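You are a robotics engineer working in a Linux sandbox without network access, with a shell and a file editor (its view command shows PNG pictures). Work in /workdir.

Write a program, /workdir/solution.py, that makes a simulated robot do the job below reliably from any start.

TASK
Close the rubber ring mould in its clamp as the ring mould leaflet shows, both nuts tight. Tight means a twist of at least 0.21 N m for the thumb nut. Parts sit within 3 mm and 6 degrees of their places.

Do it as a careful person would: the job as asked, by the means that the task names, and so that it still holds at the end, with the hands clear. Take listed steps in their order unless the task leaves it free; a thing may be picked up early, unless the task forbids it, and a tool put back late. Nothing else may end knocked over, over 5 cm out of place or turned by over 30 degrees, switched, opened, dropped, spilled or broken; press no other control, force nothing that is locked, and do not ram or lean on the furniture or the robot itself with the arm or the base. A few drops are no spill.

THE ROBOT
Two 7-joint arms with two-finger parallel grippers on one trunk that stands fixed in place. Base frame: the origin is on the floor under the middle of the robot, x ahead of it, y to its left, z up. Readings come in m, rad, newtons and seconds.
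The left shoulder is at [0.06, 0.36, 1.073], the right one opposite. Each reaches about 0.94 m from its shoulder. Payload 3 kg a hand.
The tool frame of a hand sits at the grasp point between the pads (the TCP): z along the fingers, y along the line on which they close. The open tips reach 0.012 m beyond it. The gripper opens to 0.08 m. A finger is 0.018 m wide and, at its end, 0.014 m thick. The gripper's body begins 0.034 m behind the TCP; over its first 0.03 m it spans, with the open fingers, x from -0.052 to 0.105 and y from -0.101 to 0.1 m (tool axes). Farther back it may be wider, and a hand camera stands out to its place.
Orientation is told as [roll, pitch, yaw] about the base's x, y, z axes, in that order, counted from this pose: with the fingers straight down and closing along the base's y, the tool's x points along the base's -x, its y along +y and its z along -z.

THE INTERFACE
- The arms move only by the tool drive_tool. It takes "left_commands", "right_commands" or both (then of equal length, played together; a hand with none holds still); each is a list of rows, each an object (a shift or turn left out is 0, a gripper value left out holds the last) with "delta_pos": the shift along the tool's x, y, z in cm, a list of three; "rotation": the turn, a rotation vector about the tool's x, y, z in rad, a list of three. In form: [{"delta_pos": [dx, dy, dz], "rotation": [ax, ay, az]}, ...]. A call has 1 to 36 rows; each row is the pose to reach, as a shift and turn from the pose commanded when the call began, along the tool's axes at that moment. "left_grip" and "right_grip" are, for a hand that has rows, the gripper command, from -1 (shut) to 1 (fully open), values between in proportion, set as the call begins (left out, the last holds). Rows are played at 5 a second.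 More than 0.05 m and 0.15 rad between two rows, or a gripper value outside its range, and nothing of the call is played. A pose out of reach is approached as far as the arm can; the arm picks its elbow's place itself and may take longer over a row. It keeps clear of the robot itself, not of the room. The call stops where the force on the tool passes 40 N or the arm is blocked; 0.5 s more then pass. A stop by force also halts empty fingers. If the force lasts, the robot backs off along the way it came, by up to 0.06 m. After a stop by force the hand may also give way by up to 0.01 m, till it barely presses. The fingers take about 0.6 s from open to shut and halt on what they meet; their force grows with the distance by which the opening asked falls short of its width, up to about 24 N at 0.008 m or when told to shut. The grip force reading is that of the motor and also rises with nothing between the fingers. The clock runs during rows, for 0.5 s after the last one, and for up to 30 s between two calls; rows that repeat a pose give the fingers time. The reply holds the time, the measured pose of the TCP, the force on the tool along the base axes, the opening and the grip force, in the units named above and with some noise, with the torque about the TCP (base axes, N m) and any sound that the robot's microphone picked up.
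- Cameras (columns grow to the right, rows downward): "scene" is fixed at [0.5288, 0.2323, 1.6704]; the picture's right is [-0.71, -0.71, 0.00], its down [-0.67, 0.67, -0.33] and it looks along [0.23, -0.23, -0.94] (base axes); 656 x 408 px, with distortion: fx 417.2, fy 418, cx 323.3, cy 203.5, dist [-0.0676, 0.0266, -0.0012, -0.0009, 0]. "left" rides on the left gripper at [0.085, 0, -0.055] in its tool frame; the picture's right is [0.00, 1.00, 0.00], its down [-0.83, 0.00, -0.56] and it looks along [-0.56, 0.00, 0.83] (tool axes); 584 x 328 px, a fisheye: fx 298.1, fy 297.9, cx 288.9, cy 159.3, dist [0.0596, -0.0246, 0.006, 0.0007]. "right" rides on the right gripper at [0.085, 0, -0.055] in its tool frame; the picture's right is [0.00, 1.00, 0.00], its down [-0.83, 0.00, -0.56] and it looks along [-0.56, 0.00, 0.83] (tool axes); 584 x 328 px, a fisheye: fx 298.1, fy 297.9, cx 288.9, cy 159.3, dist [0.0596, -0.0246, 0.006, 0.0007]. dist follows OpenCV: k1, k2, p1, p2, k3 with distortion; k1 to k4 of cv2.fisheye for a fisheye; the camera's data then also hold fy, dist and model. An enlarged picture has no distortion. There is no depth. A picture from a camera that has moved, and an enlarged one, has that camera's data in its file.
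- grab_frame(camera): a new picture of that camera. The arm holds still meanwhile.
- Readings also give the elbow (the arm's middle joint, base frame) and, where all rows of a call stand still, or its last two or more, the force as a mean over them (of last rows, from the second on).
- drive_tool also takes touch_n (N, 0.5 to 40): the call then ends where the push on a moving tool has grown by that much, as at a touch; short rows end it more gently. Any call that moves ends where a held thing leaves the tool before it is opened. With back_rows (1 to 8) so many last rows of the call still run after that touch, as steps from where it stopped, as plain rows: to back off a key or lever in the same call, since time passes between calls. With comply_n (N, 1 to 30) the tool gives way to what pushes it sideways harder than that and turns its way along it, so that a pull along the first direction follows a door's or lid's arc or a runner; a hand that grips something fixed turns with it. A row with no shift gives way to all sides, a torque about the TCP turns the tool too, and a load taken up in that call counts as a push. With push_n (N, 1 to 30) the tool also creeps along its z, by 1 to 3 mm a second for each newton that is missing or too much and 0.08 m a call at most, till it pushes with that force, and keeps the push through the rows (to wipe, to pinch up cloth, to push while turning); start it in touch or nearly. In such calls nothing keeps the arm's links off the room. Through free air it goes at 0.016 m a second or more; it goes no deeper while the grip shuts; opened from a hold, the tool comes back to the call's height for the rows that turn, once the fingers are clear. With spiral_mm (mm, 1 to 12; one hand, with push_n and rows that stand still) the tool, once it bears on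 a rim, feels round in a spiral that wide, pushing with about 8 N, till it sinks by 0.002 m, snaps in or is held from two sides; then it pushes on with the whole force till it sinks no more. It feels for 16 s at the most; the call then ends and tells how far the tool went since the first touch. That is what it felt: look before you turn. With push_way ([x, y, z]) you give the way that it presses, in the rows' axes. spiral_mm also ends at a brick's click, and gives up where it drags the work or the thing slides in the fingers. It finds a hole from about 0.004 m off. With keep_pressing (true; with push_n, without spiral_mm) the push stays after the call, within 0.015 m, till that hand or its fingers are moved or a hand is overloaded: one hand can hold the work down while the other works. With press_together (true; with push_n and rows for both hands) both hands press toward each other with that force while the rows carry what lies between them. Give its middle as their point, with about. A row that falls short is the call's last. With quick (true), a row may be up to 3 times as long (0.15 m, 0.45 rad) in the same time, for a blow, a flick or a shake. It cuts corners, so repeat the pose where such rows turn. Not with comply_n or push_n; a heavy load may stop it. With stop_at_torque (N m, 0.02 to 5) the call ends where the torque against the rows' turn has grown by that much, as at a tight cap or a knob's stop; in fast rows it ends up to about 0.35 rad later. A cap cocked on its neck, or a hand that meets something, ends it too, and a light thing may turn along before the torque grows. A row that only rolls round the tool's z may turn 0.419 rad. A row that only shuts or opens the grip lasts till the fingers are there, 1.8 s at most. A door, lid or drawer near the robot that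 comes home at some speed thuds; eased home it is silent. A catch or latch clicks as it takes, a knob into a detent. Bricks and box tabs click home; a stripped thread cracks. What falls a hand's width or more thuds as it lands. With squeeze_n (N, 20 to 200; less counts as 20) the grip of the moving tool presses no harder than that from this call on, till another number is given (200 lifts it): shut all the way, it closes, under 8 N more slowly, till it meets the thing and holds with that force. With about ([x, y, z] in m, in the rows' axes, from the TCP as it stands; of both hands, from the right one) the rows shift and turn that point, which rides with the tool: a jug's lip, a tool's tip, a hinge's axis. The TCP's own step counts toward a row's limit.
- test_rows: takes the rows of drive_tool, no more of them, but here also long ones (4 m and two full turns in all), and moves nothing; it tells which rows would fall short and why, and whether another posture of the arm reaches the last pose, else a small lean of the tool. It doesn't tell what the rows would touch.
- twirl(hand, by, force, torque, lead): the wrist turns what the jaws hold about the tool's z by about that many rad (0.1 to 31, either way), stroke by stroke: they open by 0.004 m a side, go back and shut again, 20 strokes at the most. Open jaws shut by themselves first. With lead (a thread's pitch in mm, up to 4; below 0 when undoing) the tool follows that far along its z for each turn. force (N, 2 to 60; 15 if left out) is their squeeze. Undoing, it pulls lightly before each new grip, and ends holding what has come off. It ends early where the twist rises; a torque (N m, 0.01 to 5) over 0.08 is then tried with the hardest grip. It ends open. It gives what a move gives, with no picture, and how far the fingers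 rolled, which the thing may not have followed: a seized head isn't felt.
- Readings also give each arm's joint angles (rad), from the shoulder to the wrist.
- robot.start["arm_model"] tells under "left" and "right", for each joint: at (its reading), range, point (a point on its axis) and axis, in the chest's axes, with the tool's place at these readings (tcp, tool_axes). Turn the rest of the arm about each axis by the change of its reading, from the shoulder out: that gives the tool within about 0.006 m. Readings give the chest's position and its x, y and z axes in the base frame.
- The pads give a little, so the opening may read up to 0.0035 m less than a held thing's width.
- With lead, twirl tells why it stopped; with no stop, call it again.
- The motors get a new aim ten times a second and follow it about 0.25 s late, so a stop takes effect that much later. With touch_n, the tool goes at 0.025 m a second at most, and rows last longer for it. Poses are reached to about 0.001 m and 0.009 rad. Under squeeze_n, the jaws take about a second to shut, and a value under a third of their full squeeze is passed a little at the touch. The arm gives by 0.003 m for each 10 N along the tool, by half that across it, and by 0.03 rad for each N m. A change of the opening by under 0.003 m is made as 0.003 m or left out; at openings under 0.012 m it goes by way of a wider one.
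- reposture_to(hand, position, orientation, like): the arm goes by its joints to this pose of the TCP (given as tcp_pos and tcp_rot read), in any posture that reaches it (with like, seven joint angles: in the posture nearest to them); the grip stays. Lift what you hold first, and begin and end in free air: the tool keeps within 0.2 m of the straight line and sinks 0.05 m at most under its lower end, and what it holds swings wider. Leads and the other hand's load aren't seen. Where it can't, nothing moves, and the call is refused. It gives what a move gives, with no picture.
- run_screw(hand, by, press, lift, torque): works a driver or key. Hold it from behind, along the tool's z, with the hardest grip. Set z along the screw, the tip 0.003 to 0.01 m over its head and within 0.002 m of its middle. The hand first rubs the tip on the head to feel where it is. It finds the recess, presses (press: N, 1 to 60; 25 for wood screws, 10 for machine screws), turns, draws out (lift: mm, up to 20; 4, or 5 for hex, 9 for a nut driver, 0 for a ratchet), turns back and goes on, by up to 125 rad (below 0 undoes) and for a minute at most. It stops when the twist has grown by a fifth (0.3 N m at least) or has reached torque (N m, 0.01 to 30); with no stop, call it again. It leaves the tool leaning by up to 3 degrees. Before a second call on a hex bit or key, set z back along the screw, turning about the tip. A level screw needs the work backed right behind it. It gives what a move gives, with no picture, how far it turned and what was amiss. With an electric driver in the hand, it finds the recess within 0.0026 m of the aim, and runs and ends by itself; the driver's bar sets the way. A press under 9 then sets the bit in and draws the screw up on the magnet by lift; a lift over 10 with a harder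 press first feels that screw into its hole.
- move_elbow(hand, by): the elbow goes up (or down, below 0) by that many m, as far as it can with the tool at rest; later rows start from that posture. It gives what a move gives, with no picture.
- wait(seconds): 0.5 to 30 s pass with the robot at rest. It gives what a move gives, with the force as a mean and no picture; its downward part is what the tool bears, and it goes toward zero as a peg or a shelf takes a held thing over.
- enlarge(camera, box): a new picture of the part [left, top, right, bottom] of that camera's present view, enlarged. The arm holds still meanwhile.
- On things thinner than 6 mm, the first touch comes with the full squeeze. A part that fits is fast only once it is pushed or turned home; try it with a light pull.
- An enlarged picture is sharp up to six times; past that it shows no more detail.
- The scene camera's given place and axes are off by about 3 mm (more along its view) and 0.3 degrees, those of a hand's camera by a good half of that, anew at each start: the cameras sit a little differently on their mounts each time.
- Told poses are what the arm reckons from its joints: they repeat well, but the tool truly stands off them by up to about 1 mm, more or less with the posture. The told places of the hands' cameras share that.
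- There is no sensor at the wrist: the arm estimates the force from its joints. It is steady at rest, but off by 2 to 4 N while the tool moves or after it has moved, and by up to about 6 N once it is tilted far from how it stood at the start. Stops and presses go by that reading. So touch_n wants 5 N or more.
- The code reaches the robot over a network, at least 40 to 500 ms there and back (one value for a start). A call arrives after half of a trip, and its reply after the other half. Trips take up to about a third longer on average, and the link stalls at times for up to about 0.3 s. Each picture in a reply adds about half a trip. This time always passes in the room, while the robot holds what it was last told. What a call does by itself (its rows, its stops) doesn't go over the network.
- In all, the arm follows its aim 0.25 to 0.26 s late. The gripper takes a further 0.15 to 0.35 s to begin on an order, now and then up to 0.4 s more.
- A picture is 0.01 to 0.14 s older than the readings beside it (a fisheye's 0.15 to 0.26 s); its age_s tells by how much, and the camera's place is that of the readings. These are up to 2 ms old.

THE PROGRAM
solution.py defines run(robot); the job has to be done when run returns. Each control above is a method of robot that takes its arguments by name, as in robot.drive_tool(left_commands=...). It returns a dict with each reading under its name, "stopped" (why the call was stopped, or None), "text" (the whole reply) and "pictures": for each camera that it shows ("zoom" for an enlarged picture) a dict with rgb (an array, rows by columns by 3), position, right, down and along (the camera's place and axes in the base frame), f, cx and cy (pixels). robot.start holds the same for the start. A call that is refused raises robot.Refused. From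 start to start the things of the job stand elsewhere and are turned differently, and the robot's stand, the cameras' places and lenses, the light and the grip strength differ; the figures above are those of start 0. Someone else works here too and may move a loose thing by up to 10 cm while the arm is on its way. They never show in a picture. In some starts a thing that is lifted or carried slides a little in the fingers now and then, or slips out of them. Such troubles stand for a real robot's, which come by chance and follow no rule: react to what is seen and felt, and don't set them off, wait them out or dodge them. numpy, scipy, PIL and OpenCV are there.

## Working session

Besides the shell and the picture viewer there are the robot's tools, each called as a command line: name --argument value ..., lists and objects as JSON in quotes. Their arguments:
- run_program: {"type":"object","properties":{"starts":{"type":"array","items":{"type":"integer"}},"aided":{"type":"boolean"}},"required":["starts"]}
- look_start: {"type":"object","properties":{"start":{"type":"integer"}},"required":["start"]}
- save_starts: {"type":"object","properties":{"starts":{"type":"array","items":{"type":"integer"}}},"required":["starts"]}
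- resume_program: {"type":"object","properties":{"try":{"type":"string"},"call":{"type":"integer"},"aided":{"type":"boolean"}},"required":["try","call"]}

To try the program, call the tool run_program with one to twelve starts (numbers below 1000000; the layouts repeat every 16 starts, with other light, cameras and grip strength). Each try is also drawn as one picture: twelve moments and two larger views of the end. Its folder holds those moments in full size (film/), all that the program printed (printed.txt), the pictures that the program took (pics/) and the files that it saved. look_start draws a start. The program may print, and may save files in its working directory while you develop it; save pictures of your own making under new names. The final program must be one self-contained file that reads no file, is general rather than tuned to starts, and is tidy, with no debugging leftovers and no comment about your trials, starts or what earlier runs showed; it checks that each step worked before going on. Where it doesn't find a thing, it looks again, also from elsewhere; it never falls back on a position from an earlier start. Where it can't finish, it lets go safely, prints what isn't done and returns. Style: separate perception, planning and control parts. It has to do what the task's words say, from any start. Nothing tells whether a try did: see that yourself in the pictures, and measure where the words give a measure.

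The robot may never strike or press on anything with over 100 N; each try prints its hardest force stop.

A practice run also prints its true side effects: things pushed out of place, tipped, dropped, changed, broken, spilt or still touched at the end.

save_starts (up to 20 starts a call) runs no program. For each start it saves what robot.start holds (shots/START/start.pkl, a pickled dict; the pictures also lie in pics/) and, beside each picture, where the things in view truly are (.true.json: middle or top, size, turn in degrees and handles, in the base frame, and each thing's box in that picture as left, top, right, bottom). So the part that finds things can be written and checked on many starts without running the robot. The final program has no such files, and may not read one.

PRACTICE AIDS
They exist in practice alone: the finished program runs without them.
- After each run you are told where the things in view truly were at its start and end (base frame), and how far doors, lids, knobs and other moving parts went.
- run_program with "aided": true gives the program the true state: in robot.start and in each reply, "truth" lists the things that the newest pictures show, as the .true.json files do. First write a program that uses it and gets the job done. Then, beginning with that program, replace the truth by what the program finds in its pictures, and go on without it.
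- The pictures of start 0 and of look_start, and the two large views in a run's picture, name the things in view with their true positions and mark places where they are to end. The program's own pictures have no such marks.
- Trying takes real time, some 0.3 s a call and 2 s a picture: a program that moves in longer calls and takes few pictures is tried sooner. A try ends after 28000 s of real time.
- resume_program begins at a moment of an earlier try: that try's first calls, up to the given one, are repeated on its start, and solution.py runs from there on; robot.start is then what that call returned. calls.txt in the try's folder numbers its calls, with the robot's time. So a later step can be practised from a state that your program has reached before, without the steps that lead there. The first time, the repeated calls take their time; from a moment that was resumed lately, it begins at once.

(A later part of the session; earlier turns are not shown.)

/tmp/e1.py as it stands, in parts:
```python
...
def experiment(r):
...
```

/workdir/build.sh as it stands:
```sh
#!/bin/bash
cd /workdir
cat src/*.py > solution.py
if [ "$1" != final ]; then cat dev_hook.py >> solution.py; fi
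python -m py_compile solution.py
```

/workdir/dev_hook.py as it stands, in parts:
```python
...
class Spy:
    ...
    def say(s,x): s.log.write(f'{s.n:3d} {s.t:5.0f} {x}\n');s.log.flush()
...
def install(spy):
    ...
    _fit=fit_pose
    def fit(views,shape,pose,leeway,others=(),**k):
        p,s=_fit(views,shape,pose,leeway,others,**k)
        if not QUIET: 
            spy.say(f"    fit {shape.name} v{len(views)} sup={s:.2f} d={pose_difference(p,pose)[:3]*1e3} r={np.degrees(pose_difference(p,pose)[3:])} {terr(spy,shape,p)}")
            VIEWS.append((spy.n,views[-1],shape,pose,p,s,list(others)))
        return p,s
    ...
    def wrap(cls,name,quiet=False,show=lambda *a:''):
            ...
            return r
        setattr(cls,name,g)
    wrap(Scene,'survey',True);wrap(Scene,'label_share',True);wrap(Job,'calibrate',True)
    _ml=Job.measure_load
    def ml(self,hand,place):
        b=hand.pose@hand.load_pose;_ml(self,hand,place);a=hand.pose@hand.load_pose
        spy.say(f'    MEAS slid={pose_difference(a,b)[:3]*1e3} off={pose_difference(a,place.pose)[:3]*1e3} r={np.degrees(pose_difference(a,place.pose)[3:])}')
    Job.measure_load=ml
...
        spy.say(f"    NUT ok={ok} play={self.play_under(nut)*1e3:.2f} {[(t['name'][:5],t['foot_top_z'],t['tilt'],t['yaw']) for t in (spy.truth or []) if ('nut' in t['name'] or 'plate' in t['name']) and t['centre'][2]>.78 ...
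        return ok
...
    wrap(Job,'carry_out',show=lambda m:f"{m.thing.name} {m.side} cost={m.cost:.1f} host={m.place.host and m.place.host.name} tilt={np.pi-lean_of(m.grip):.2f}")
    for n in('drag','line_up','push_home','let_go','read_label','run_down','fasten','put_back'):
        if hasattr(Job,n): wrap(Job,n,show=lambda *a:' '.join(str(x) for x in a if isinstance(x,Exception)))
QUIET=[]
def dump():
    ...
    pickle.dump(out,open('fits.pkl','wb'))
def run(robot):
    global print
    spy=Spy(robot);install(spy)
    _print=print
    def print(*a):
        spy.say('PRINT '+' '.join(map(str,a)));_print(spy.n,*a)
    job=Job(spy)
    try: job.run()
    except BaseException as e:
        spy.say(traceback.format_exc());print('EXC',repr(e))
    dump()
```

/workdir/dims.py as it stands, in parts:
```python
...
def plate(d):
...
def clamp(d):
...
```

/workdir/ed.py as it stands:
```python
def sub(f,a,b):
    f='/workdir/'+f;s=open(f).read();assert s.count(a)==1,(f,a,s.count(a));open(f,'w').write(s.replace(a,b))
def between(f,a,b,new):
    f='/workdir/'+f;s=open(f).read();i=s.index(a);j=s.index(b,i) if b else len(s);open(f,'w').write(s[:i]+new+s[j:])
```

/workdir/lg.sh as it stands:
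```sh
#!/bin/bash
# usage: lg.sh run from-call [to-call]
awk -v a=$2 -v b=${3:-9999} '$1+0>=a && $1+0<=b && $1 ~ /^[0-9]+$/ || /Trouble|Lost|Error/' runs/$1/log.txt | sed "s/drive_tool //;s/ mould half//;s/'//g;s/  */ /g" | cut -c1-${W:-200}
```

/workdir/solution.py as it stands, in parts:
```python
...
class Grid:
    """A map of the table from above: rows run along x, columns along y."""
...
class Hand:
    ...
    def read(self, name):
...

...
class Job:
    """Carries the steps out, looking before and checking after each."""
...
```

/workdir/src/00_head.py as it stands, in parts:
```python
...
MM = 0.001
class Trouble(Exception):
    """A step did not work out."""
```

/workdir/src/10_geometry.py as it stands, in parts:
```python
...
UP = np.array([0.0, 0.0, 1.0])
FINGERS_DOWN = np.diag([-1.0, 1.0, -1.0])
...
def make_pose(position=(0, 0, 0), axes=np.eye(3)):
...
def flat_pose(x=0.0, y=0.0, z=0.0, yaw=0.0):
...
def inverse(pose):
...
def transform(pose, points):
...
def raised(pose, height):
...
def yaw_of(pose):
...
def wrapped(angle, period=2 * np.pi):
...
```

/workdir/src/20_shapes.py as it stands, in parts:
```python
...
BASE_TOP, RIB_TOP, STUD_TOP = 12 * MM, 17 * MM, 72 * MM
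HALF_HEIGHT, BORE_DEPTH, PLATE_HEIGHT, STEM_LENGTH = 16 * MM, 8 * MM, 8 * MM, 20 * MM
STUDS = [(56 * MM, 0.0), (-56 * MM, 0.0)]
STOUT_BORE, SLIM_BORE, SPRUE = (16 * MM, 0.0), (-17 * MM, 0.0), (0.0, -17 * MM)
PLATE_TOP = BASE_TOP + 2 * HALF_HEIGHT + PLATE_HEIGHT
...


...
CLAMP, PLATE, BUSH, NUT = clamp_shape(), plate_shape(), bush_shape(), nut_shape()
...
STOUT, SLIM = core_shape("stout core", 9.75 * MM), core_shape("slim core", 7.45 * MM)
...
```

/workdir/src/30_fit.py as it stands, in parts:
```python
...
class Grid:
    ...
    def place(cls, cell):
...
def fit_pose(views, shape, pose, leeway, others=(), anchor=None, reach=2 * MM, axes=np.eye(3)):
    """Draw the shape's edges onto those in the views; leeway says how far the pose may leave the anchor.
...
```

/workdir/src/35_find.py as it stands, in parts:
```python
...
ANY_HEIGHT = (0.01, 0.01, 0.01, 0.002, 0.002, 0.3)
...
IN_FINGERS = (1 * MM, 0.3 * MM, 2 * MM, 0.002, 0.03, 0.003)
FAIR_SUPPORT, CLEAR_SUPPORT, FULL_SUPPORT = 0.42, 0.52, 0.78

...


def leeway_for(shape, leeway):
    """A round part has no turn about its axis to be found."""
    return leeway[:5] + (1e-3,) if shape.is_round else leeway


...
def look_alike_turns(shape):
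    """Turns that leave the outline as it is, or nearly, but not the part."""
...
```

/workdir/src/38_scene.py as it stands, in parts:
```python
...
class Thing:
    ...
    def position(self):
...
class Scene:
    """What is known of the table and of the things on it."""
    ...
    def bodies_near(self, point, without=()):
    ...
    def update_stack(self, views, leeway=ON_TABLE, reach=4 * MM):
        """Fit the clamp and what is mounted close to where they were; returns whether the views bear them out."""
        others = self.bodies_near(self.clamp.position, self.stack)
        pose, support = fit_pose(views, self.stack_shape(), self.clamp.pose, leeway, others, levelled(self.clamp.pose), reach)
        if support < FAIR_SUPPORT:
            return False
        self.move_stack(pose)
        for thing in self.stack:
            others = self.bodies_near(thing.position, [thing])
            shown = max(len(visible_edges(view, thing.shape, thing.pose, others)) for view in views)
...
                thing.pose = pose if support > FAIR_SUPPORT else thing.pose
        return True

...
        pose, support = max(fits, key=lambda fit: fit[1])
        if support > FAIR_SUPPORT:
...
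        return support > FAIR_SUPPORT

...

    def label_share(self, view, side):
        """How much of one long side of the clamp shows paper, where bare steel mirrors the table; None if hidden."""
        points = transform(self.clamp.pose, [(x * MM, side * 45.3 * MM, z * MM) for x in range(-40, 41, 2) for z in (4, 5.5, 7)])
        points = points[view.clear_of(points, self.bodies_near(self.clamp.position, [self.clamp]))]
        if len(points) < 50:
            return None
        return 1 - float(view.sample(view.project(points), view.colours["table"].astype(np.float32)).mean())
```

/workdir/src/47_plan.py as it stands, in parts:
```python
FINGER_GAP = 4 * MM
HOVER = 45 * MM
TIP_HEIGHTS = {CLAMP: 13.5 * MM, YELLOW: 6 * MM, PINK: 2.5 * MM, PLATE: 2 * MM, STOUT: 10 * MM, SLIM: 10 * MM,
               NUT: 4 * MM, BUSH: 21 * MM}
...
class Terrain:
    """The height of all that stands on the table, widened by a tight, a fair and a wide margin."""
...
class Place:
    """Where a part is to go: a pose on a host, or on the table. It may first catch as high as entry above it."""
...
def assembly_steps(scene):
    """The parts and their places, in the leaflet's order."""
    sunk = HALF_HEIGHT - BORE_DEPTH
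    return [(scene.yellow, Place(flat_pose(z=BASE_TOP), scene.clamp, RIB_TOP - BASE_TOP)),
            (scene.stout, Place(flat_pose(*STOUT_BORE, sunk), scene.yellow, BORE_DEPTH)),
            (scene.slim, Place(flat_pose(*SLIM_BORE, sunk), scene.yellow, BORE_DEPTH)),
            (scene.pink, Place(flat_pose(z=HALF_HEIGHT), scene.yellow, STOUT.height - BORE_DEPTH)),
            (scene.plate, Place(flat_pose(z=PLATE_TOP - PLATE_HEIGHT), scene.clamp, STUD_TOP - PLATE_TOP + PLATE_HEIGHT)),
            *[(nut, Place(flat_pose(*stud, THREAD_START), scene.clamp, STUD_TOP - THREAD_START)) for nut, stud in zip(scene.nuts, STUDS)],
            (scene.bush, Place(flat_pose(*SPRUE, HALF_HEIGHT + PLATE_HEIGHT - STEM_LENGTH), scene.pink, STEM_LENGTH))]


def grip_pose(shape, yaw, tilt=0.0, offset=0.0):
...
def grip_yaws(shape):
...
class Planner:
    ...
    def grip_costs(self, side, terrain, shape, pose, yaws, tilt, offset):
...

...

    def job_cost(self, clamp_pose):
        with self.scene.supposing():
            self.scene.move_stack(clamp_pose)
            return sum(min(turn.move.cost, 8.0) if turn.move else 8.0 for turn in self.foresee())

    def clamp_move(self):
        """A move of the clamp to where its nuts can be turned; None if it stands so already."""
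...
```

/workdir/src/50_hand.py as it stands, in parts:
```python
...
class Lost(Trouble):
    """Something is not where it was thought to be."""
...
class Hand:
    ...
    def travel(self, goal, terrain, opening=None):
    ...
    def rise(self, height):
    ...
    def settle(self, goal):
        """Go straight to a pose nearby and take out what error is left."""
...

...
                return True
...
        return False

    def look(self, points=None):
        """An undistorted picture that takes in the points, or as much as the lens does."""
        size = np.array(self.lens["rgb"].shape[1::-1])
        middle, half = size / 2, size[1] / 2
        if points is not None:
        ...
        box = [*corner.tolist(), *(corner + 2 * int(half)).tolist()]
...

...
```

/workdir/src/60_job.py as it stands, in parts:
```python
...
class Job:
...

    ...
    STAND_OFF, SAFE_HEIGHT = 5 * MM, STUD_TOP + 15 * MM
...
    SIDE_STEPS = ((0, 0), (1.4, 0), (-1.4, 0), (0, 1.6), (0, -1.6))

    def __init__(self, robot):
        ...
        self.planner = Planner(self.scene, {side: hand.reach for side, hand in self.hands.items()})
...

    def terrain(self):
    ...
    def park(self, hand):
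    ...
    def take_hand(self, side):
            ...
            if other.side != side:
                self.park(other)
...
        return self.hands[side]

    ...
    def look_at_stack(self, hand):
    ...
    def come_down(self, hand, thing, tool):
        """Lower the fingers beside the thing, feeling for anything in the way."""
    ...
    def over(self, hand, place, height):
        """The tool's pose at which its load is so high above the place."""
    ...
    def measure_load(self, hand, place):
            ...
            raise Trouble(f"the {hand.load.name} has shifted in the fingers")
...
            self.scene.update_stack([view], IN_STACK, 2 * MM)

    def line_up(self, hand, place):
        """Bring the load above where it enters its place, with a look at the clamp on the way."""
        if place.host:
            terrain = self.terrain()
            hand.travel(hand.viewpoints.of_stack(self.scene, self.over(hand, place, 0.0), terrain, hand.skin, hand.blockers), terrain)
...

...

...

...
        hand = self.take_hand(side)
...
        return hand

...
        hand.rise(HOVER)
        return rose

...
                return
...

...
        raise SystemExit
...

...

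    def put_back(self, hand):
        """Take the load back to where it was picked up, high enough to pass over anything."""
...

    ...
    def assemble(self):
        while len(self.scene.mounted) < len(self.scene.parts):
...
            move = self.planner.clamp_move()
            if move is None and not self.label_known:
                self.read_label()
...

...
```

```bash
cd /workdir && python - <<'E'
from ed import *
sub('src/20_shapes.py','PLATE_TOP = BASE_TOP + 2 * HALF_HEIGHT + PLATE_HEIGHT\n','PLATE_TOP = BASE_TOP + 2 * HALF_HEIGHT + PLATE_HEIGHT\nTHREAD_PITCH, THREAD_START = 1.25 * MM, PLATE_TOP + 7.3 * MM\n')
sub('src/47_plan.py','STOUT: 9 * MM, SLIM: 9 * MM','STOUT: 10 * MM, SLIM: 10 * MM')
sub('src/47_plan.py','Place(flat_pose(*stud, PLATE_TOP), scene.clamp, STUD_TOP - PLATE_TOP))','Place(flat_pose(*stud, THREAD_START), scene.clamp, STUD_TOP - THREAD_START))')
sub('src/47_plan.py','    def job_cost(self','''    def nut_grip(self, nut, favoured):
        """The hand and its upright pose for turning a nut on its stud."""
        terrain, pose = Terrain(self.scene, [nut]), flat_pose(*nut.position, yaw_of(nut.pose))
        inward = yaw_of(flat_pose(yaw=np.arctan2(*(self.scene.clamp.position - nut.position)[1::-1])) @ inverse(pose))
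        options = [(cost + 0.3 * (side != favoured) + 0.2 * abs(wrapped(yaw - inward)), side, yaw) for side in self.reaches
                   for yaw, cost in self.grip_costs(side, terrain, NUT, pose, grip_yaws(NUT), 0.0, 0.0).items()]
        if not options:
            raise Trouble("a nut is out of reach")
        _, side, yaw = min(options)
        return side, pose @ grip_pose(NUT, yaw)

    def job_cost(self''')
sub('src/35_find.py','ON_TABLE = (0.01, 0.01, 0.3 * MM, 0.002, 0.002, 0.3)','ON_TABLE = (0.01, 0.01, 0.3 * MM, 0.0003, 0.0003, 0.3)')
sub('src/35_find.py','IN_STACK = (1 * MM, 1 * MM, 0.1 * MM, 0.001, 0.001, 0.02)','IN_STACK = (1 * MM, 1 * MM, 0.1 * MM, 0.0003, 0.0003, 0.02)\nON_STUD = (0.1 * MM, 0.1 * MM, 3 * MM, 0.0003, 0.0003, 0.3)')
sub('src/35_find.py','def leeway_for(','''def levelled(pose):
    return flat_pose(*pose[:3, 3], yaw_of(pose))


def leeway_for(''')
sub('src/38_scene.py','self.clamp.pose, leeway, others, reach=reach)','self.clamp.pose, leeway, others, levelled(self.clamp.pose), reach)')
sub('src/38_scene.py','''            if self.mounted and shown > 0.3 * len(thing.shape.edges):
                pose, support = fit_pose(views, thing.shape, thing.pose, leeway_for(thing.shape, IN_STACK), others, reach=1.5 * MM)
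''','''            if self.mounted and shown > 0.3 * len(thing.shape.edges) and thing.shape is not NUT:
                pose, support = fit_pose(views, thing.shape, levelled(thing.pose), leeway_for(thing.shape, IN_STACK), others, reach=1.5 * MM)
''')
sub('src/38_scene.py','    def label_share','''    def update_nut(self, nut, view):
        """Find how high a nut stands on its stud; returns whether the view bears it out."""
        stud = min((transform(self.clamp.pose, (*stud, 0.0)) for stud in STUDS), key=lambda foot: np.linalg.norm(foot - nut.position))
        others = self.bodies_near(nut.position, [nut])
        fits = [fit_pose([view], NUT, flat_pose(*stud + UP * height, yaw), ON_STUD, others)
                for height in np.linspace(PLATE_TOP, THREAD_START, 4) for yaw in look_alike_turns(NUT)]
        pose, support = max(fits, key=lambda fit: fit[1])
        if support > FAIR_SUPPORT:
            nut.pose = pose
        return support > FAIR_SUPPORT

    def play_under(self, nut):
        """The gap between a nut and the plate."""
        return nut.position[2] - self.plate.position[2] - PLATE_HEIGHT

    def label_share''')
sub('src/50_hand.py','    def look(self','''    def twirl(self, angle, torque):
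        """Turn a nut clockwise by the angle; returns whether the twist rose to the torque first."""
        while angle > 0.15:
            self.reading = self.robot.twirl(hand=self.side, by=min(angle, 31.0), torque=torque, lead=THREAD_PITCH / MM)
            reason = self.reading["stopped"]
            if reason and "twist" in reason:
                return True
            if reason or self.reading["fingers rolled"] < 0.1:
                raise Trouble(f"a nut could not be turned ({reason})")
            angle -= self.reading["fingers rolled"]
        return False

    def look(self''')
sub('src/60_job.py','''        if place.host:
            self.scene.update_stack([view], IN_STACK, 2 * MM)''','''        if place.host and self.scene.mounted:
            self.scene.update_stack([view], IN_STACK, 2 * MM)''')
sub('src/60_job.py','''        if thing.shape is NUT and place.host:
            hand.settle(self.over(hand, place, place.entry + 3 * MM))
            return self.run_nut_on(hand, thing, place)
''','')
between('src/60_job.py','    def run_nut_on','    def put_back','''    # ---- the nuts ----

    def look_at_nut(self, nut):
        """Hover over a nut on its stud and measure it; returns the hand that is to turn it."""
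        side, tool = self.planner.nut_grip(nut, self.working_side)
        hand = self.take_hand(side)
        hand.travel(raised(tool, HOVER), self.terrain(), NUT.width + 4 * FINGER_GAP)
        if not self.scene.update_nut(nut, self.look_at_stack(hand)):
            raise Lost("a nut is not on its stud")
        return hand

    def turn_nut(self, hand, nut, travel, torque):
        """Turn the nut down by the travel at the most; returns whether the twist rose to the torque."""
        yaw = yaw_of(nut.pose) + np.pi / 12
        yaw += np.round(wrapped(yaw_of(hand.pose @ make_pose(axes=FINGERS_DOWN)) - yaw) / NUT.period) * NUT.period
        self.come_down(hand, nut, flat_pose(*nut.position) @ grip_pose(NUT, yaw))
        height = hand.pose[2, 3]
        rose = hand.twirl(2 * np.pi * travel / THREAD_PITCH, torque)
        nut.pose = raised(nut.pose, max(hand.pose[2, 3] - height, -self.scene.play_under(nut)))
        hand.rise(HOVER)
        return rose

    def run_down(self, nut):
        """Run the nut down to just above the plate, which it would tip if it bore on it alone."""
        for _ in range(4):
            hand = self.look_at_nut(nut)
            if self.scene.play_under(nut) < 2 * self.NUT_PLAY:
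                return
            self.turn_nut(hand, nut, self.scene.play_under(nut) - self.NUT_PLAY, self.RUNNING_TORQUE)
        raise Trouble("a nut does not run down")

    def fasten(self):
        """Run both nuts down, then tighten them by turns so that the plate stays level."""
        for nut in reversed(self.scene.nuts):
            self.run_down(nut)
        raise SystemExit
        self.nuts_tight = True

    # ---- the whole job ----

''')
sub('src/60_job.py','''            move = self.planner.clamp_move()
''','''            if self.scene.nuts[-1] in self.scene.mounted and not self.nuts_tight:
                self.fasten()
            move = self.planner.clamp_move()
''')
sub('src/60_job.py','        self.label_known = False\n','        self.working_side = None\n        self.label_known = self.nuts_tight = False\n')
sub('src/60_job.py','''                self.park(other)
''','''                self.park(other)
        self.working_side = side
''')
sub('src/60_job.py','    SIDE_STEPS =','    NUT_PLAY, RUNNING_TORQUE = 0.7 * MM, 0.08\n    SIDE_STEPS =')
sub('dev_hook.py',"'run_nut_on','tighten','put_back')","'run_down','fasten','put_back')")
sub('dev_hook.py',"    wrap(Job,'carry_out',",'''    _un=Scene.update_nut
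    def un(self,nut,view):
        QUIET.append(1);ok=_un(self,nut,view);QUIET.pop()
        p,s=fit_pose([view],NUT,nut.pose,ON_STUD,self.bodies_near(nut.position,[nut]))
        spy.say(f"    NUT ok={ok} play={self.play_under(nut)*1e3:.2f} {[(t['name'][:5],t['foot_top_z'],t['tilt'],t['yaw']) for t in (spy.truth or []) if ('nut' in t['name'] or 'plate' in t['name']) and t['centre'][2]>.78]}")
        return ok
    Scene.update_nut=un
    wrap(Job,'carry_out',''')
E
./build.sh
```

```text
(no output)
```

run_program --starts '[2,7]' --aided true

```text
start 2: the program ran to its end; ended at 94 s after 34 calls; force stops 0; side effects: none; picture: runs/018_start2/film.png
truly, at the start (base frame, m): mould clamp middle [0.579, 0.035, 0.776], turned 106.0 degrees; yellow mould half middle [0.528, 0.251, 0.748], turned -147.0 degrees; pink mould half middle [0.561, -0.114, 0.748], turned 122.0 degrees; pressure plate middle [0.429, 0.04, 0.744], turned -86.0 degrees; slim brass core middle [0.694, 0.099, 0.751], turned -44.0 degrees; stout brass core middle [0.678, -0.107, 0.751], turned -40.0 degrees; brass sprue bush middle [0.689, 0.057, 0.757], turned -16.0 degrees; thumb nut middle [0.472, -0.084, 0.747], turned 164.0 degrees; thumb nut middle [0.445, 0.262, 0.747], turned -129.0 degrees; black case middle [0.53, 0.36, 0.749], turned -94.0 degrees; bush block middle [0.67, 0.19, 0.75], turned -90.0 degrees; orange case middle [0.62, 0.355, 0.749], turned -82.0 degrees; white card box right front ear middle [0.483, 0.442, 0.741], turned to -0.0 degrees (shut 90.0, open 0.0); white card box right side middle [0.568, 0.442, 0.741], turned to 0.0 degrees (shut 90.0, open 0.0); white card box right back ear middle [0.651, 0.442, 0.741], turned to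 0.0 degrees (shut 90.0, open 0.0); ring mould leaflet middle [0.881, 0.103, 0.873], turned -84.0 degrees
truly, at the end (base frame, m): mould clamp middle [0.579, 0.035, 0.776], turned 106.0 degrees; yellow mould half middle [0.528, 0.251, 0.748], turned -147.0 degrees; pink mould half middle [0.561, -0.114, 0.748], turned 122.0 degrees; pressure plate middle [0.429, 0.04, 0.744], turned -86.0 degrees; slim brass core middle [0.694, 0.099, 0.751], turned -44.0 degrees; stout brass core middle [0.678, -0.107, 0.751], turned -40.0 degrees; brass sprue bush middle [0.689, 0.057, 0.757], turned -16.0 degrees; thumb nut middle [0.472, -0.084, 0.747], turned 164.0 degrees; thumb nut middle [0.445, 0.262, 0.747], turned -129.0 degrees; bush block middle [0.67, 0.19, 0.75], turned -90.0 degrees; ring mould leaflet middle [0.881, 0.103, 0.873], turned -84.0 degrees; orange case middle [0.62, 0.355, 0.749], turned -82.0 degrees; black case middle [0.53, 0.36, 0.749], turned -94.0 degrees; white card box right back ear middle [0.651, 0.442, 0.741], turned to 0.0 degrees (shut 90.0, open 0.0); white card box right side middle [0.568, 0.442, 0.741], turned to 0.0 degrees (shut 90.0, open 0.0); white card box right lid wing middle [0.732, 0.452, 0.741], turned to 0.0 degrees (shut 90.0, open 0.0)
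truly, parts that move: white card box right front ear turns from 90 (shut) to 0 (open) degrees: -0 at the start, -0 to -0 on the way, -0 at the end; white card box right side turns from 90 (shut) to 0 (open) degrees: 0 at the start, 0 to 0 on the way, 0 at the end; white card box right back ear turns from 90 (shut) to 0 (open) degrees: 0 at the start, 0 to 0 on the way, 0 at the end; white card box inner wall turns from 90 (shut) to 0 (open) degrees: 0 at the start, 0 to 0 on the way, 0 at the end; white card box wall top turns from 90 (shut) to 0 (open) degrees: -0 at the start, -0 to -0 on the way, -0 at the end; white card box front wall turns from 90 (shut) to 0 (open) degrees: -0 at the start, -0 to -0 on the way, -0 at the end; white card box left front ear turns from 90 (shut) to 0 (open) degrees: -0 at the start, -0 to -0 on the way, -0 at the end; white card box right lid wing turns from 90 (shut) to 0 (open) degrees: 0 at the start, 0 to 0 on the way, 0 at the end
34 EXC TypeError('install.<locals>.fit() takes from 4 to 5 positional arguments but 7 were given')

start 7: the program ran to its end; ended at 89 s after 34 calls; force stops 0; side effects: none; picture: runs/018_start7/film.png
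truly, at the start (base frame, m): mould clamp middle [0.688, 0.02, 0.776], turned -165.0 degrees; yellow mould half middle [0.543, -0.004, 0.748], turned 15.0 degrees; pink mould half middle [0.62, -0.116, 0.748], turned -41.0 degrees; pressure plate middle [0.475, 0.147, 0.744], turned -81.0 degrees; slim brass core middle [0.458, 0.262, 0.751], turned -91.0 degrees; stout brass core middle [0.543, -0.119, 0.751], turned 146.0 degrees; brass sprue bush middle [0.71, 0.204, 0.757], turned 140.0 degrees; thumb nut middle [0.471, -0.136, 0.747], turned -5.0 degrees; thumb nut middle [0.745, -0.182, 0.747], turned 157.0 degrees; black case middle [0.53, 0.31, 0.749], turned -94.0 degrees; orange case middle [0.62, 0.305, 0.749], turned -82.0 degrees; white card box right front ear middle [0.483, 0.392, 0.741], turned to -0.0 degrees (shut 90.0, open 0.0); white card box right side middle [0.568, 0.392, 0.741], turned to 0.0 degrees (shut 90.0, open 0.0); bush block middle [0.67, 0.14, 0.75], turned -90.0 degrees; white card box right back ear middle [0.651, 0.392, 0.741], turned to 0.0 degrees (shut 90.0, open 0.0); white card box front wall middle [0.485, 0.5, 0.741], turned to -0.0 degrees (shut 90.0, open 0.0)
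truly, at the end (base frame, m): mould clamp middle [0.688, 0.02, 0.776], turned -165.0 degrees; yellow mould half middle [0.543, -0.004, 0.748], turned 15.0 degrees; pink mould half middle [0.62, -0.116, 0.748], turned -41.0 degrees; pressure plate middle [0.475, 0.147, 0.744], turned -81.0 degrees; slim brass core middle [0.458, 0.262, 0.751], turned -91.0 degrees; stout brass core middle [0.543, -0.119, 0.751], turned 146.0 degrees; brass sprue bush middle [0.71, 0.204, 0.757], turned 140.0 degrees; thumb nut middle [0.471, -0.136, 0.747], turned -5.0 degrees; thumb nut middle [0.745, -0.182, 0.747], turned 157.0 degrees; bush block middle [0.67, 0.14, 0.75], turned -90.0 degrees; ring mould leaflet middle [0.919, 0.016, 0.873], turned -87.0 degrees; orange case middle [0.62, 0.305, 0.749], turned -82.0 degrees; white card box inner wall middle [0.436, 0.5, 0.741], turned to 0.0 degrees (shut 90.0, open 0.0); white card box wall top middle [0.46, 0.5, 0.741], turned to -0.0 degrees (shut 90.0, open 0.0); black case middle [0.53, 0.31, 0.749], turned -94.0 degrees; white card box front wall middle [0.485, 0.5, 0.741], turned to -0.0 degrees (shut 90.0, open 0.0)
truly, parts that move: white card box right front ear turns from 90 (shut) to 0 (open) degrees: -0 at the start, -0 to -0 on the way, -0 at the end; white card box right side turns from 90 (shut) to 0 (open) degrees: 0 at the start, 0 to 0 on the way, 0 at the end; white card box right back ear turns from 90 (shut) to 0 (open) degrees: 0 at the start, 0 to 0 on the way, 0 at the end; white card box front wall turns from 90 (shut) to 0 (open) degrees: -0 at the start, -0 to -0 on the way, -0 at the end; white card box inner wall turns from 90 (shut) to 0 (open) degrees: 0 at the start, 0 to 0 on the way, 0 at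 the end; white card box wall top turns from 90 (shut) to 0 (open) degrees: -0 at the start, -0 to -0 on the way, -0 at the end; white card box left front ear turns from 90 (shut) to 0 (open) degrees: -0 at the start, -0 to -0 on the way, -0 at the end; white card box left side turns from 90 (shut) to 0 (open) degrees: 0 at the start, 0 to 0 on the way, 0 at the end
34 EXC TypeError('install.<locals>.fit() takes from 4 to 5 positional arguments but 7 were given')
```

```bash
cd /workdir; for r in $(ls runs | tail -2); do echo $r; ./lg.sh $r 30 | grep "MEAS\|carry_out\|spiral\|PRINT\|Error\|NUT\|twirl"; done
```

```text
018_start2
TypeError: install.<locals>.fit() takes from 4 to 5 positional arguments but 7 were given
 34 93 PRINT EXC TypeError(install.<locals>.fit() takes from 4 to 5 positional arguments but 7 were given)
018_start7
 32 77 carry_out clamp right cost=3.7 host=None tilt=0.00
TypeError: install.<locals>.fit() takes from 4 to 5 positional arguments but 7 were given
 34 88 PRINT EXC TypeError(install.<locals>.fit() takes from 4 to 5 positional arguments but 7 were given)
```

```bash
cd /workdir && python - <<'E'
from ed import *
sub('dev_hook.py','''others=(),**k):
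        p,s=_fit(views,shape,pose,leeway,others,**k)''','''others=(),*a,**k):
        p,s=_fit(views,shape,pose,leeway,others,*a,**k)''')
between('dev_hook.py','def run(robot):',None,'''STATES={};RESUME=None
def things(job): return [job.scene.clamp]+job.scene.parts
def checkpoint(job,spy,start):
    sc=job.scene;T=things(job)
    STATES[spy.n]=dict(poses=[t.pose for t in T],mounted=[T.index(t) for t in sc.mounted],table=sc.table,clutter=sc.clutter.astype(np.float16),bare=np.packbits(sc.bare),
        mounts={s:h.mount_error for s,h in job.hands.items()},flags={k:v for k,v in vars(job).items() if isinstance(v,(bool,str,int,float))},start=start)
def restore(job,st,spy):
    sc=job.scene;T=things(job)
    for t,p in zip(T,st['poses']): t.pose=p
    sc.mounted=[T[i] for i in st['mounted']];sc.table=st['table'];sc.clutter=st['clutter'].astype(np.float32)
    sc.bare=np.unpackbits(st['bare']).reshape(Grid.SHAPE)>0
    for s,h in job.hands.items(): h.mount_error=st['mounts'][s];h.calibrated=True;h.reading=spy.r.start
    vars(job).update(st['flags'])
def run(robot):
    global print
    import zlib,base64
    spy=Spy(robot);install(spy)
    _print=print
    def print(*a):
        spy.say('PRINT '+' '.join(map(str,a)));_print(spy.n,*a)
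    if RESUME:
        spy.n,st=pickle.loads(zlib.decompress(base64.b64decode(RESUME)));start=st['start']
        spy.start=dict(start,pictures={s:dict(p,rgb=np.zeros((328,584,3),np.uint8)) for s,p in start['pictures'].items()})
    else:
        start={k:v for k,v in robot.start.items() if k not in('truth','pictures')}
        start['pictures']={s:{k:v for k,v in robot.start['pictures'][s].items() if k!='rgb'} for s in('left','right')}
    job=Job(spy)
    for name in('carry_out','fasten','drag','run_down','tighten'):
        def w(name=name,f=getattr(Job,name,None)):
            def g(self,*a,**k):
                checkpoint(self,spy,start);return f(self,*a,**k)
            return g
        if hasattr(Job,name): setattr(Job,name,w())
    try:
        if RESUME:
            restore(job,st,spy)
            _s=Job.survey;_g=Job.get_clear
            def skip(self): Job.survey=_s;Job.get_clear=_g
            Job.survey=skip;Job.get_clear=lambda self:None
        if 'experiment' in globals(): experiment(job,spy)
        else: job.run()
    except BaseException as e:
        spy.say(traceback.format_exc());print('EXC',repr(e))
        if job.scene.clutter is not None: checkpoint(job,spy,start)
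    dump();open('states.z','wb').write(zlib.compress(pickle.dumps(STATES)))
''')
open('resume.py','w').write('''import sys,pickle,zlib,base64,glob
run,n=sys.argv[1],int(sys.argv[2])
S=pickle.loads(zlib.decompress(open(f'/workdir/runs/{run}/states.z','rb').read()));print(sorted(S))
src=''.join(open(f).read() for f in sorted(glob.glob('/workdir/src/*.py')))+open('/workdir/dev_hook.py').read()
src+="\\nRESUME=%r\\n"%base64.b64encode(zlib.compress(pickle.dumps((n,S[n])))).decode()
for f in sys.argv[3:]: src+=open(f).read()
open('/workdir/solution.py','w').write(src)
''')
E
./build.sh
```

```text
(no output)
```

run_program --starts '[2,7]' --aided true

```text
start 2: the program ran to its end; ended at 771 s after 248 calls; force stops 0; side effects: none; picture: runs/019_start2/film.png
truly, at the start (base frame, m): mould clamp middle [0.579, 0.035, 0.776], turned 106.0 degrees; yellow mould half middle [0.528, 0.251, 0.748], turned -147.0 degrees; pink mould half middle [0.561, -0.114, 0.748], turned 122.0 degrees; pressure plate middle [0.429, 0.04, 0.744], turned -86.0 degrees; slim brass core middle [0.694, 0.099, 0.751], turned -44.0 degrees; stout brass core middle [0.678, -0.107, 0.751], turned -40.0 degrees; brass sprue bush middle [0.689, 0.057, 0.757], turned -16.0 degrees; thumb nut middle [0.472, -0.084, 0.747], turned 164.0 degrees; thumb nut middle [0.445, 0.262, 0.747], turned -129.0 degrees; black case middle [0.53, 0.36, 0.749], turned -94.0 degrees; bush block middle [0.67, 0.19, 0.75], turned -90.0 degrees; orange case middle [0.62, 0.355, 0.749], turned -82.0 degrees; white card box right front ear middle [0.483, 0.442, 0.741], turned to -0.0 degrees (shut 90.0, open 0.0); white card box right side middle [0.568, 0.442, 0.741], turned to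 0.0 degrees (shut 90.0, open 0.0); white card box right back ear middle [0.651, 0.442, 0.741], turned to 0.0 degrees (shut 90.0, open 0.0); ring mould leaflet middle [0.881, 0.103, 0.873], turned -84.0 degrees
truly, at the end (base frame, m): mould clamp middle [0.579, 0.036, 0.776], turned 106.0 degrees; yellow mould half middle [0.579, 0.036, 0.76], turned 106.0 degrees; pink mould half middle [0.579, 0.036, 0.776], turned 105.0 degrees; pressure plate middle [0.579, 0.035, 0.788], turned -75.0 degrees; slim brass core middle [0.584, 0.02, 0.771], turned 16.0 degrees; stout brass core middle [0.575, 0.051, 0.771], turned -41.0 degrees; brass sprue bush middle [0.689, 0.057, 0.757], turned -16.0 degrees; thumb nut middle [0.594, -0.018, 0.8], turned 129.0 degrees; thumb nut middle [0.563, 0.089, 0.8], turned -178.0 degrees; bush block middle [0.67, 0.19, 0.75], turned -90.0 degrees; orange case middle [0.62, 0.355, 0.749], turned -82.0 degrees; black case middle [0.53, 0.36, 0.749], turned -94.0 degrees; ring mould leaflet middle [0.881, 0.103, 0.873], turned -84.0 degrees; white card box inner wall middle [0.436, 0.55, 0.741], turned to 0.0 degrees (shut 90.0, open 0.0); white card box wall top middle [0.46, 0.55, 0.741], turned to -0.0 degrees (shut 90.0, open 0.0); white card box front wall middle [0.485, 0.55, 0.741], turned to -0.0 degrees (shut 90.0, open 0.0)
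truly, parts that move: white card box right front ear turns from 90 (shut) to 0 (open) degrees: -0 at the start, -0 to -0 on the way, -0 at the end; white card box right side turns from 90 (shut) to 0 (open) degrees: 0 at the start, 0 to 0 on the way, 0 at the end; white card box right back ear turns from 90 (shut) to 0 (open) degrees: 0 at the start, 0 to 0 on the way, 0 at the end; white card box inner wall turns from 90 (shut) to 0 (open) degrees: 0 at the start, 0 to 0 on the way, 0 at the end; white card box wall top turns from 90 (shut) to 0 (open) degrees: -0 at the start, -0 to -0 on the way, -0 at the end; white card box front wall turns from 90 (shut) to 0 (open) degrees: -0 at the start, -0 to -0 on the way, -0 at the end; white card box left front ear turns from 90 (shut) to 0 (open) degrees: -0 at the start, -0 to -0 on the way, -0 at the end; white card box right lid wing turns from 90 (shut) to 0 (open) degrees: 0 at the start, 0 to 0 on the way, 0 at the end
36 Looking again: the yellow mould half is not where it was.
142 Looking again: the left arm fell short of a pose.
248 EXC SystemExit()

start 7: the program ran to its end; ended at 738 s after 226 calls; force stops 0; side effects: none; picture: runs/019_start7/film.png
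truly, at the start (base frame, m): mould clamp middle [0.688, 0.02, 0.776], turned -165.0 degrees; yellow mould half middle [0.543, -0.004, 0.748], turned 15.0 degrees; pink mould half middle [0.62, -0.116, 0.748], turned -41.0 degrees; pressure plate middle [0.475, 0.147, 0.744], turned -81.0 degrees; slim brass core middle [0.458, 0.262, 0.751], turned -91.0 degrees; stout brass core middle [0.543, -0.119, 0.751], turned 146.0 degrees; brass sprue bush middle [0.71, 0.204, 0.757], turned 140.0 degrees; thumb nut middle [0.471, -0.136, 0.747], turned -5.0 degrees; thumb nut middle [0.745, -0.182, 0.747], turned 157.0 degrees; black case middle [0.53, 0.31, 0.749], turned -94.0 degrees; orange case middle [0.62, 0.305, 0.749], turned -82.0 degrees; white card box right front ear middle [0.483, 0.392, 0.741], turned to -0.0 degrees (shut 90.0, open 0.0); white card box right side middle [0.568, 0.392, 0.741], turned to 0.0 degrees (shut 90.0, open 0.0); bush block middle [0.67, 0.14, 0.75], turned -90.0 degrees; white card box right back ear middle [0.651, 0.392, 0.741], turned to 0.0 degrees (shut 90.0, open 0.0); white card box front wall middle [0.485, 0.5, 0.741], turned to -0.0 degrees (shut 90.0, open 0.0)
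truly, at the end (base frame, m): mould clamp middle [0.672, 0.032, 0.776], turned -165.0 degrees; yellow mould half middle [0.672, 0.032, 0.76], turned -165.0 degrees; pink mould half middle [0.672, 0.032, 0.776], turned -165.0 degrees; pressure plate middle [0.672, 0.031, 0.788], turned -165.0 degrees; slim brass core middle [0.688, 0.037, 0.771], turned -91.0 degrees; stout brass core middle [0.657, 0.028, 0.771], turned 152.0 degrees; brass sprue bush middle [0.71, 0.204, 0.757], turned 140.0 degrees; thumb nut middle [0.618, 0.018, 0.8], turned -70.0 degrees; thumb nut middle [0.726, 0.046, 0.801], turned -82.0 degrees; bush block middle [0.67, 0.14, 0.75], turned -90.0 degrees; ring mould leaflet middle [0.919, 0.016, 0.873], turned -87.0 degrees; orange case middle [0.62, 0.305, 0.749], turned -82.0 degrees; black case middle [0.53, 0.31, 0.749], turned -94.0 degrees; white card box right back ear middle [0.651, 0.392, 0.741], turned to 0.0 degrees (shut 90.0, open 0.0); white card box right side middle [0.568, 0.392, 0.741], turned to 0.0 degrees (shut 90.0, open 0.0); white card box right front ear middle [0.483, 0.392, 0.741], turned to -0.0 degrees (shut 90.0, open 0.0)
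truly, parts that move: white card box right front ear turns from 90 (shut) to 0 (open) degrees: -0 at the start, -0 to -0 on the way, -0 at the end; white card box right side turns from 90 (shut) to 0 (open) degrees: 0 at the start, 0 to 0 on the way, 0 at the end; white card box right back ear turns from 90 (shut) to 0 (open) degrees: 0 at the start, 0 to 0 on the way, 0 at the end; white card box front wall turns from 90 (shut) to 0 (open) degrees: -0 at the start, -0 to -0 on the way, -0 at the end; white card box inner wall turns from 90 (shut) to 0 (open) degrees: 0 at the start, 0 to 0 on the way, 0 at the end; white card box wall top turns from 90 (shut) to 0 (open) degrees: -0 at the start, -0 to -0 on the way, -0 at the end; white card box left front ear turns from 90 (shut) to 0 (open) degrees: -0 at the start, -0 to -0 on the way, -0 at the end; white card box left side turns from 90 (shut) to 0 (open) degrees: 0 at the start, 0 to 0 on the way, 0 at the end
133 Looking again: the part slipped out of the fingers.
226 EXC SystemExit()
```

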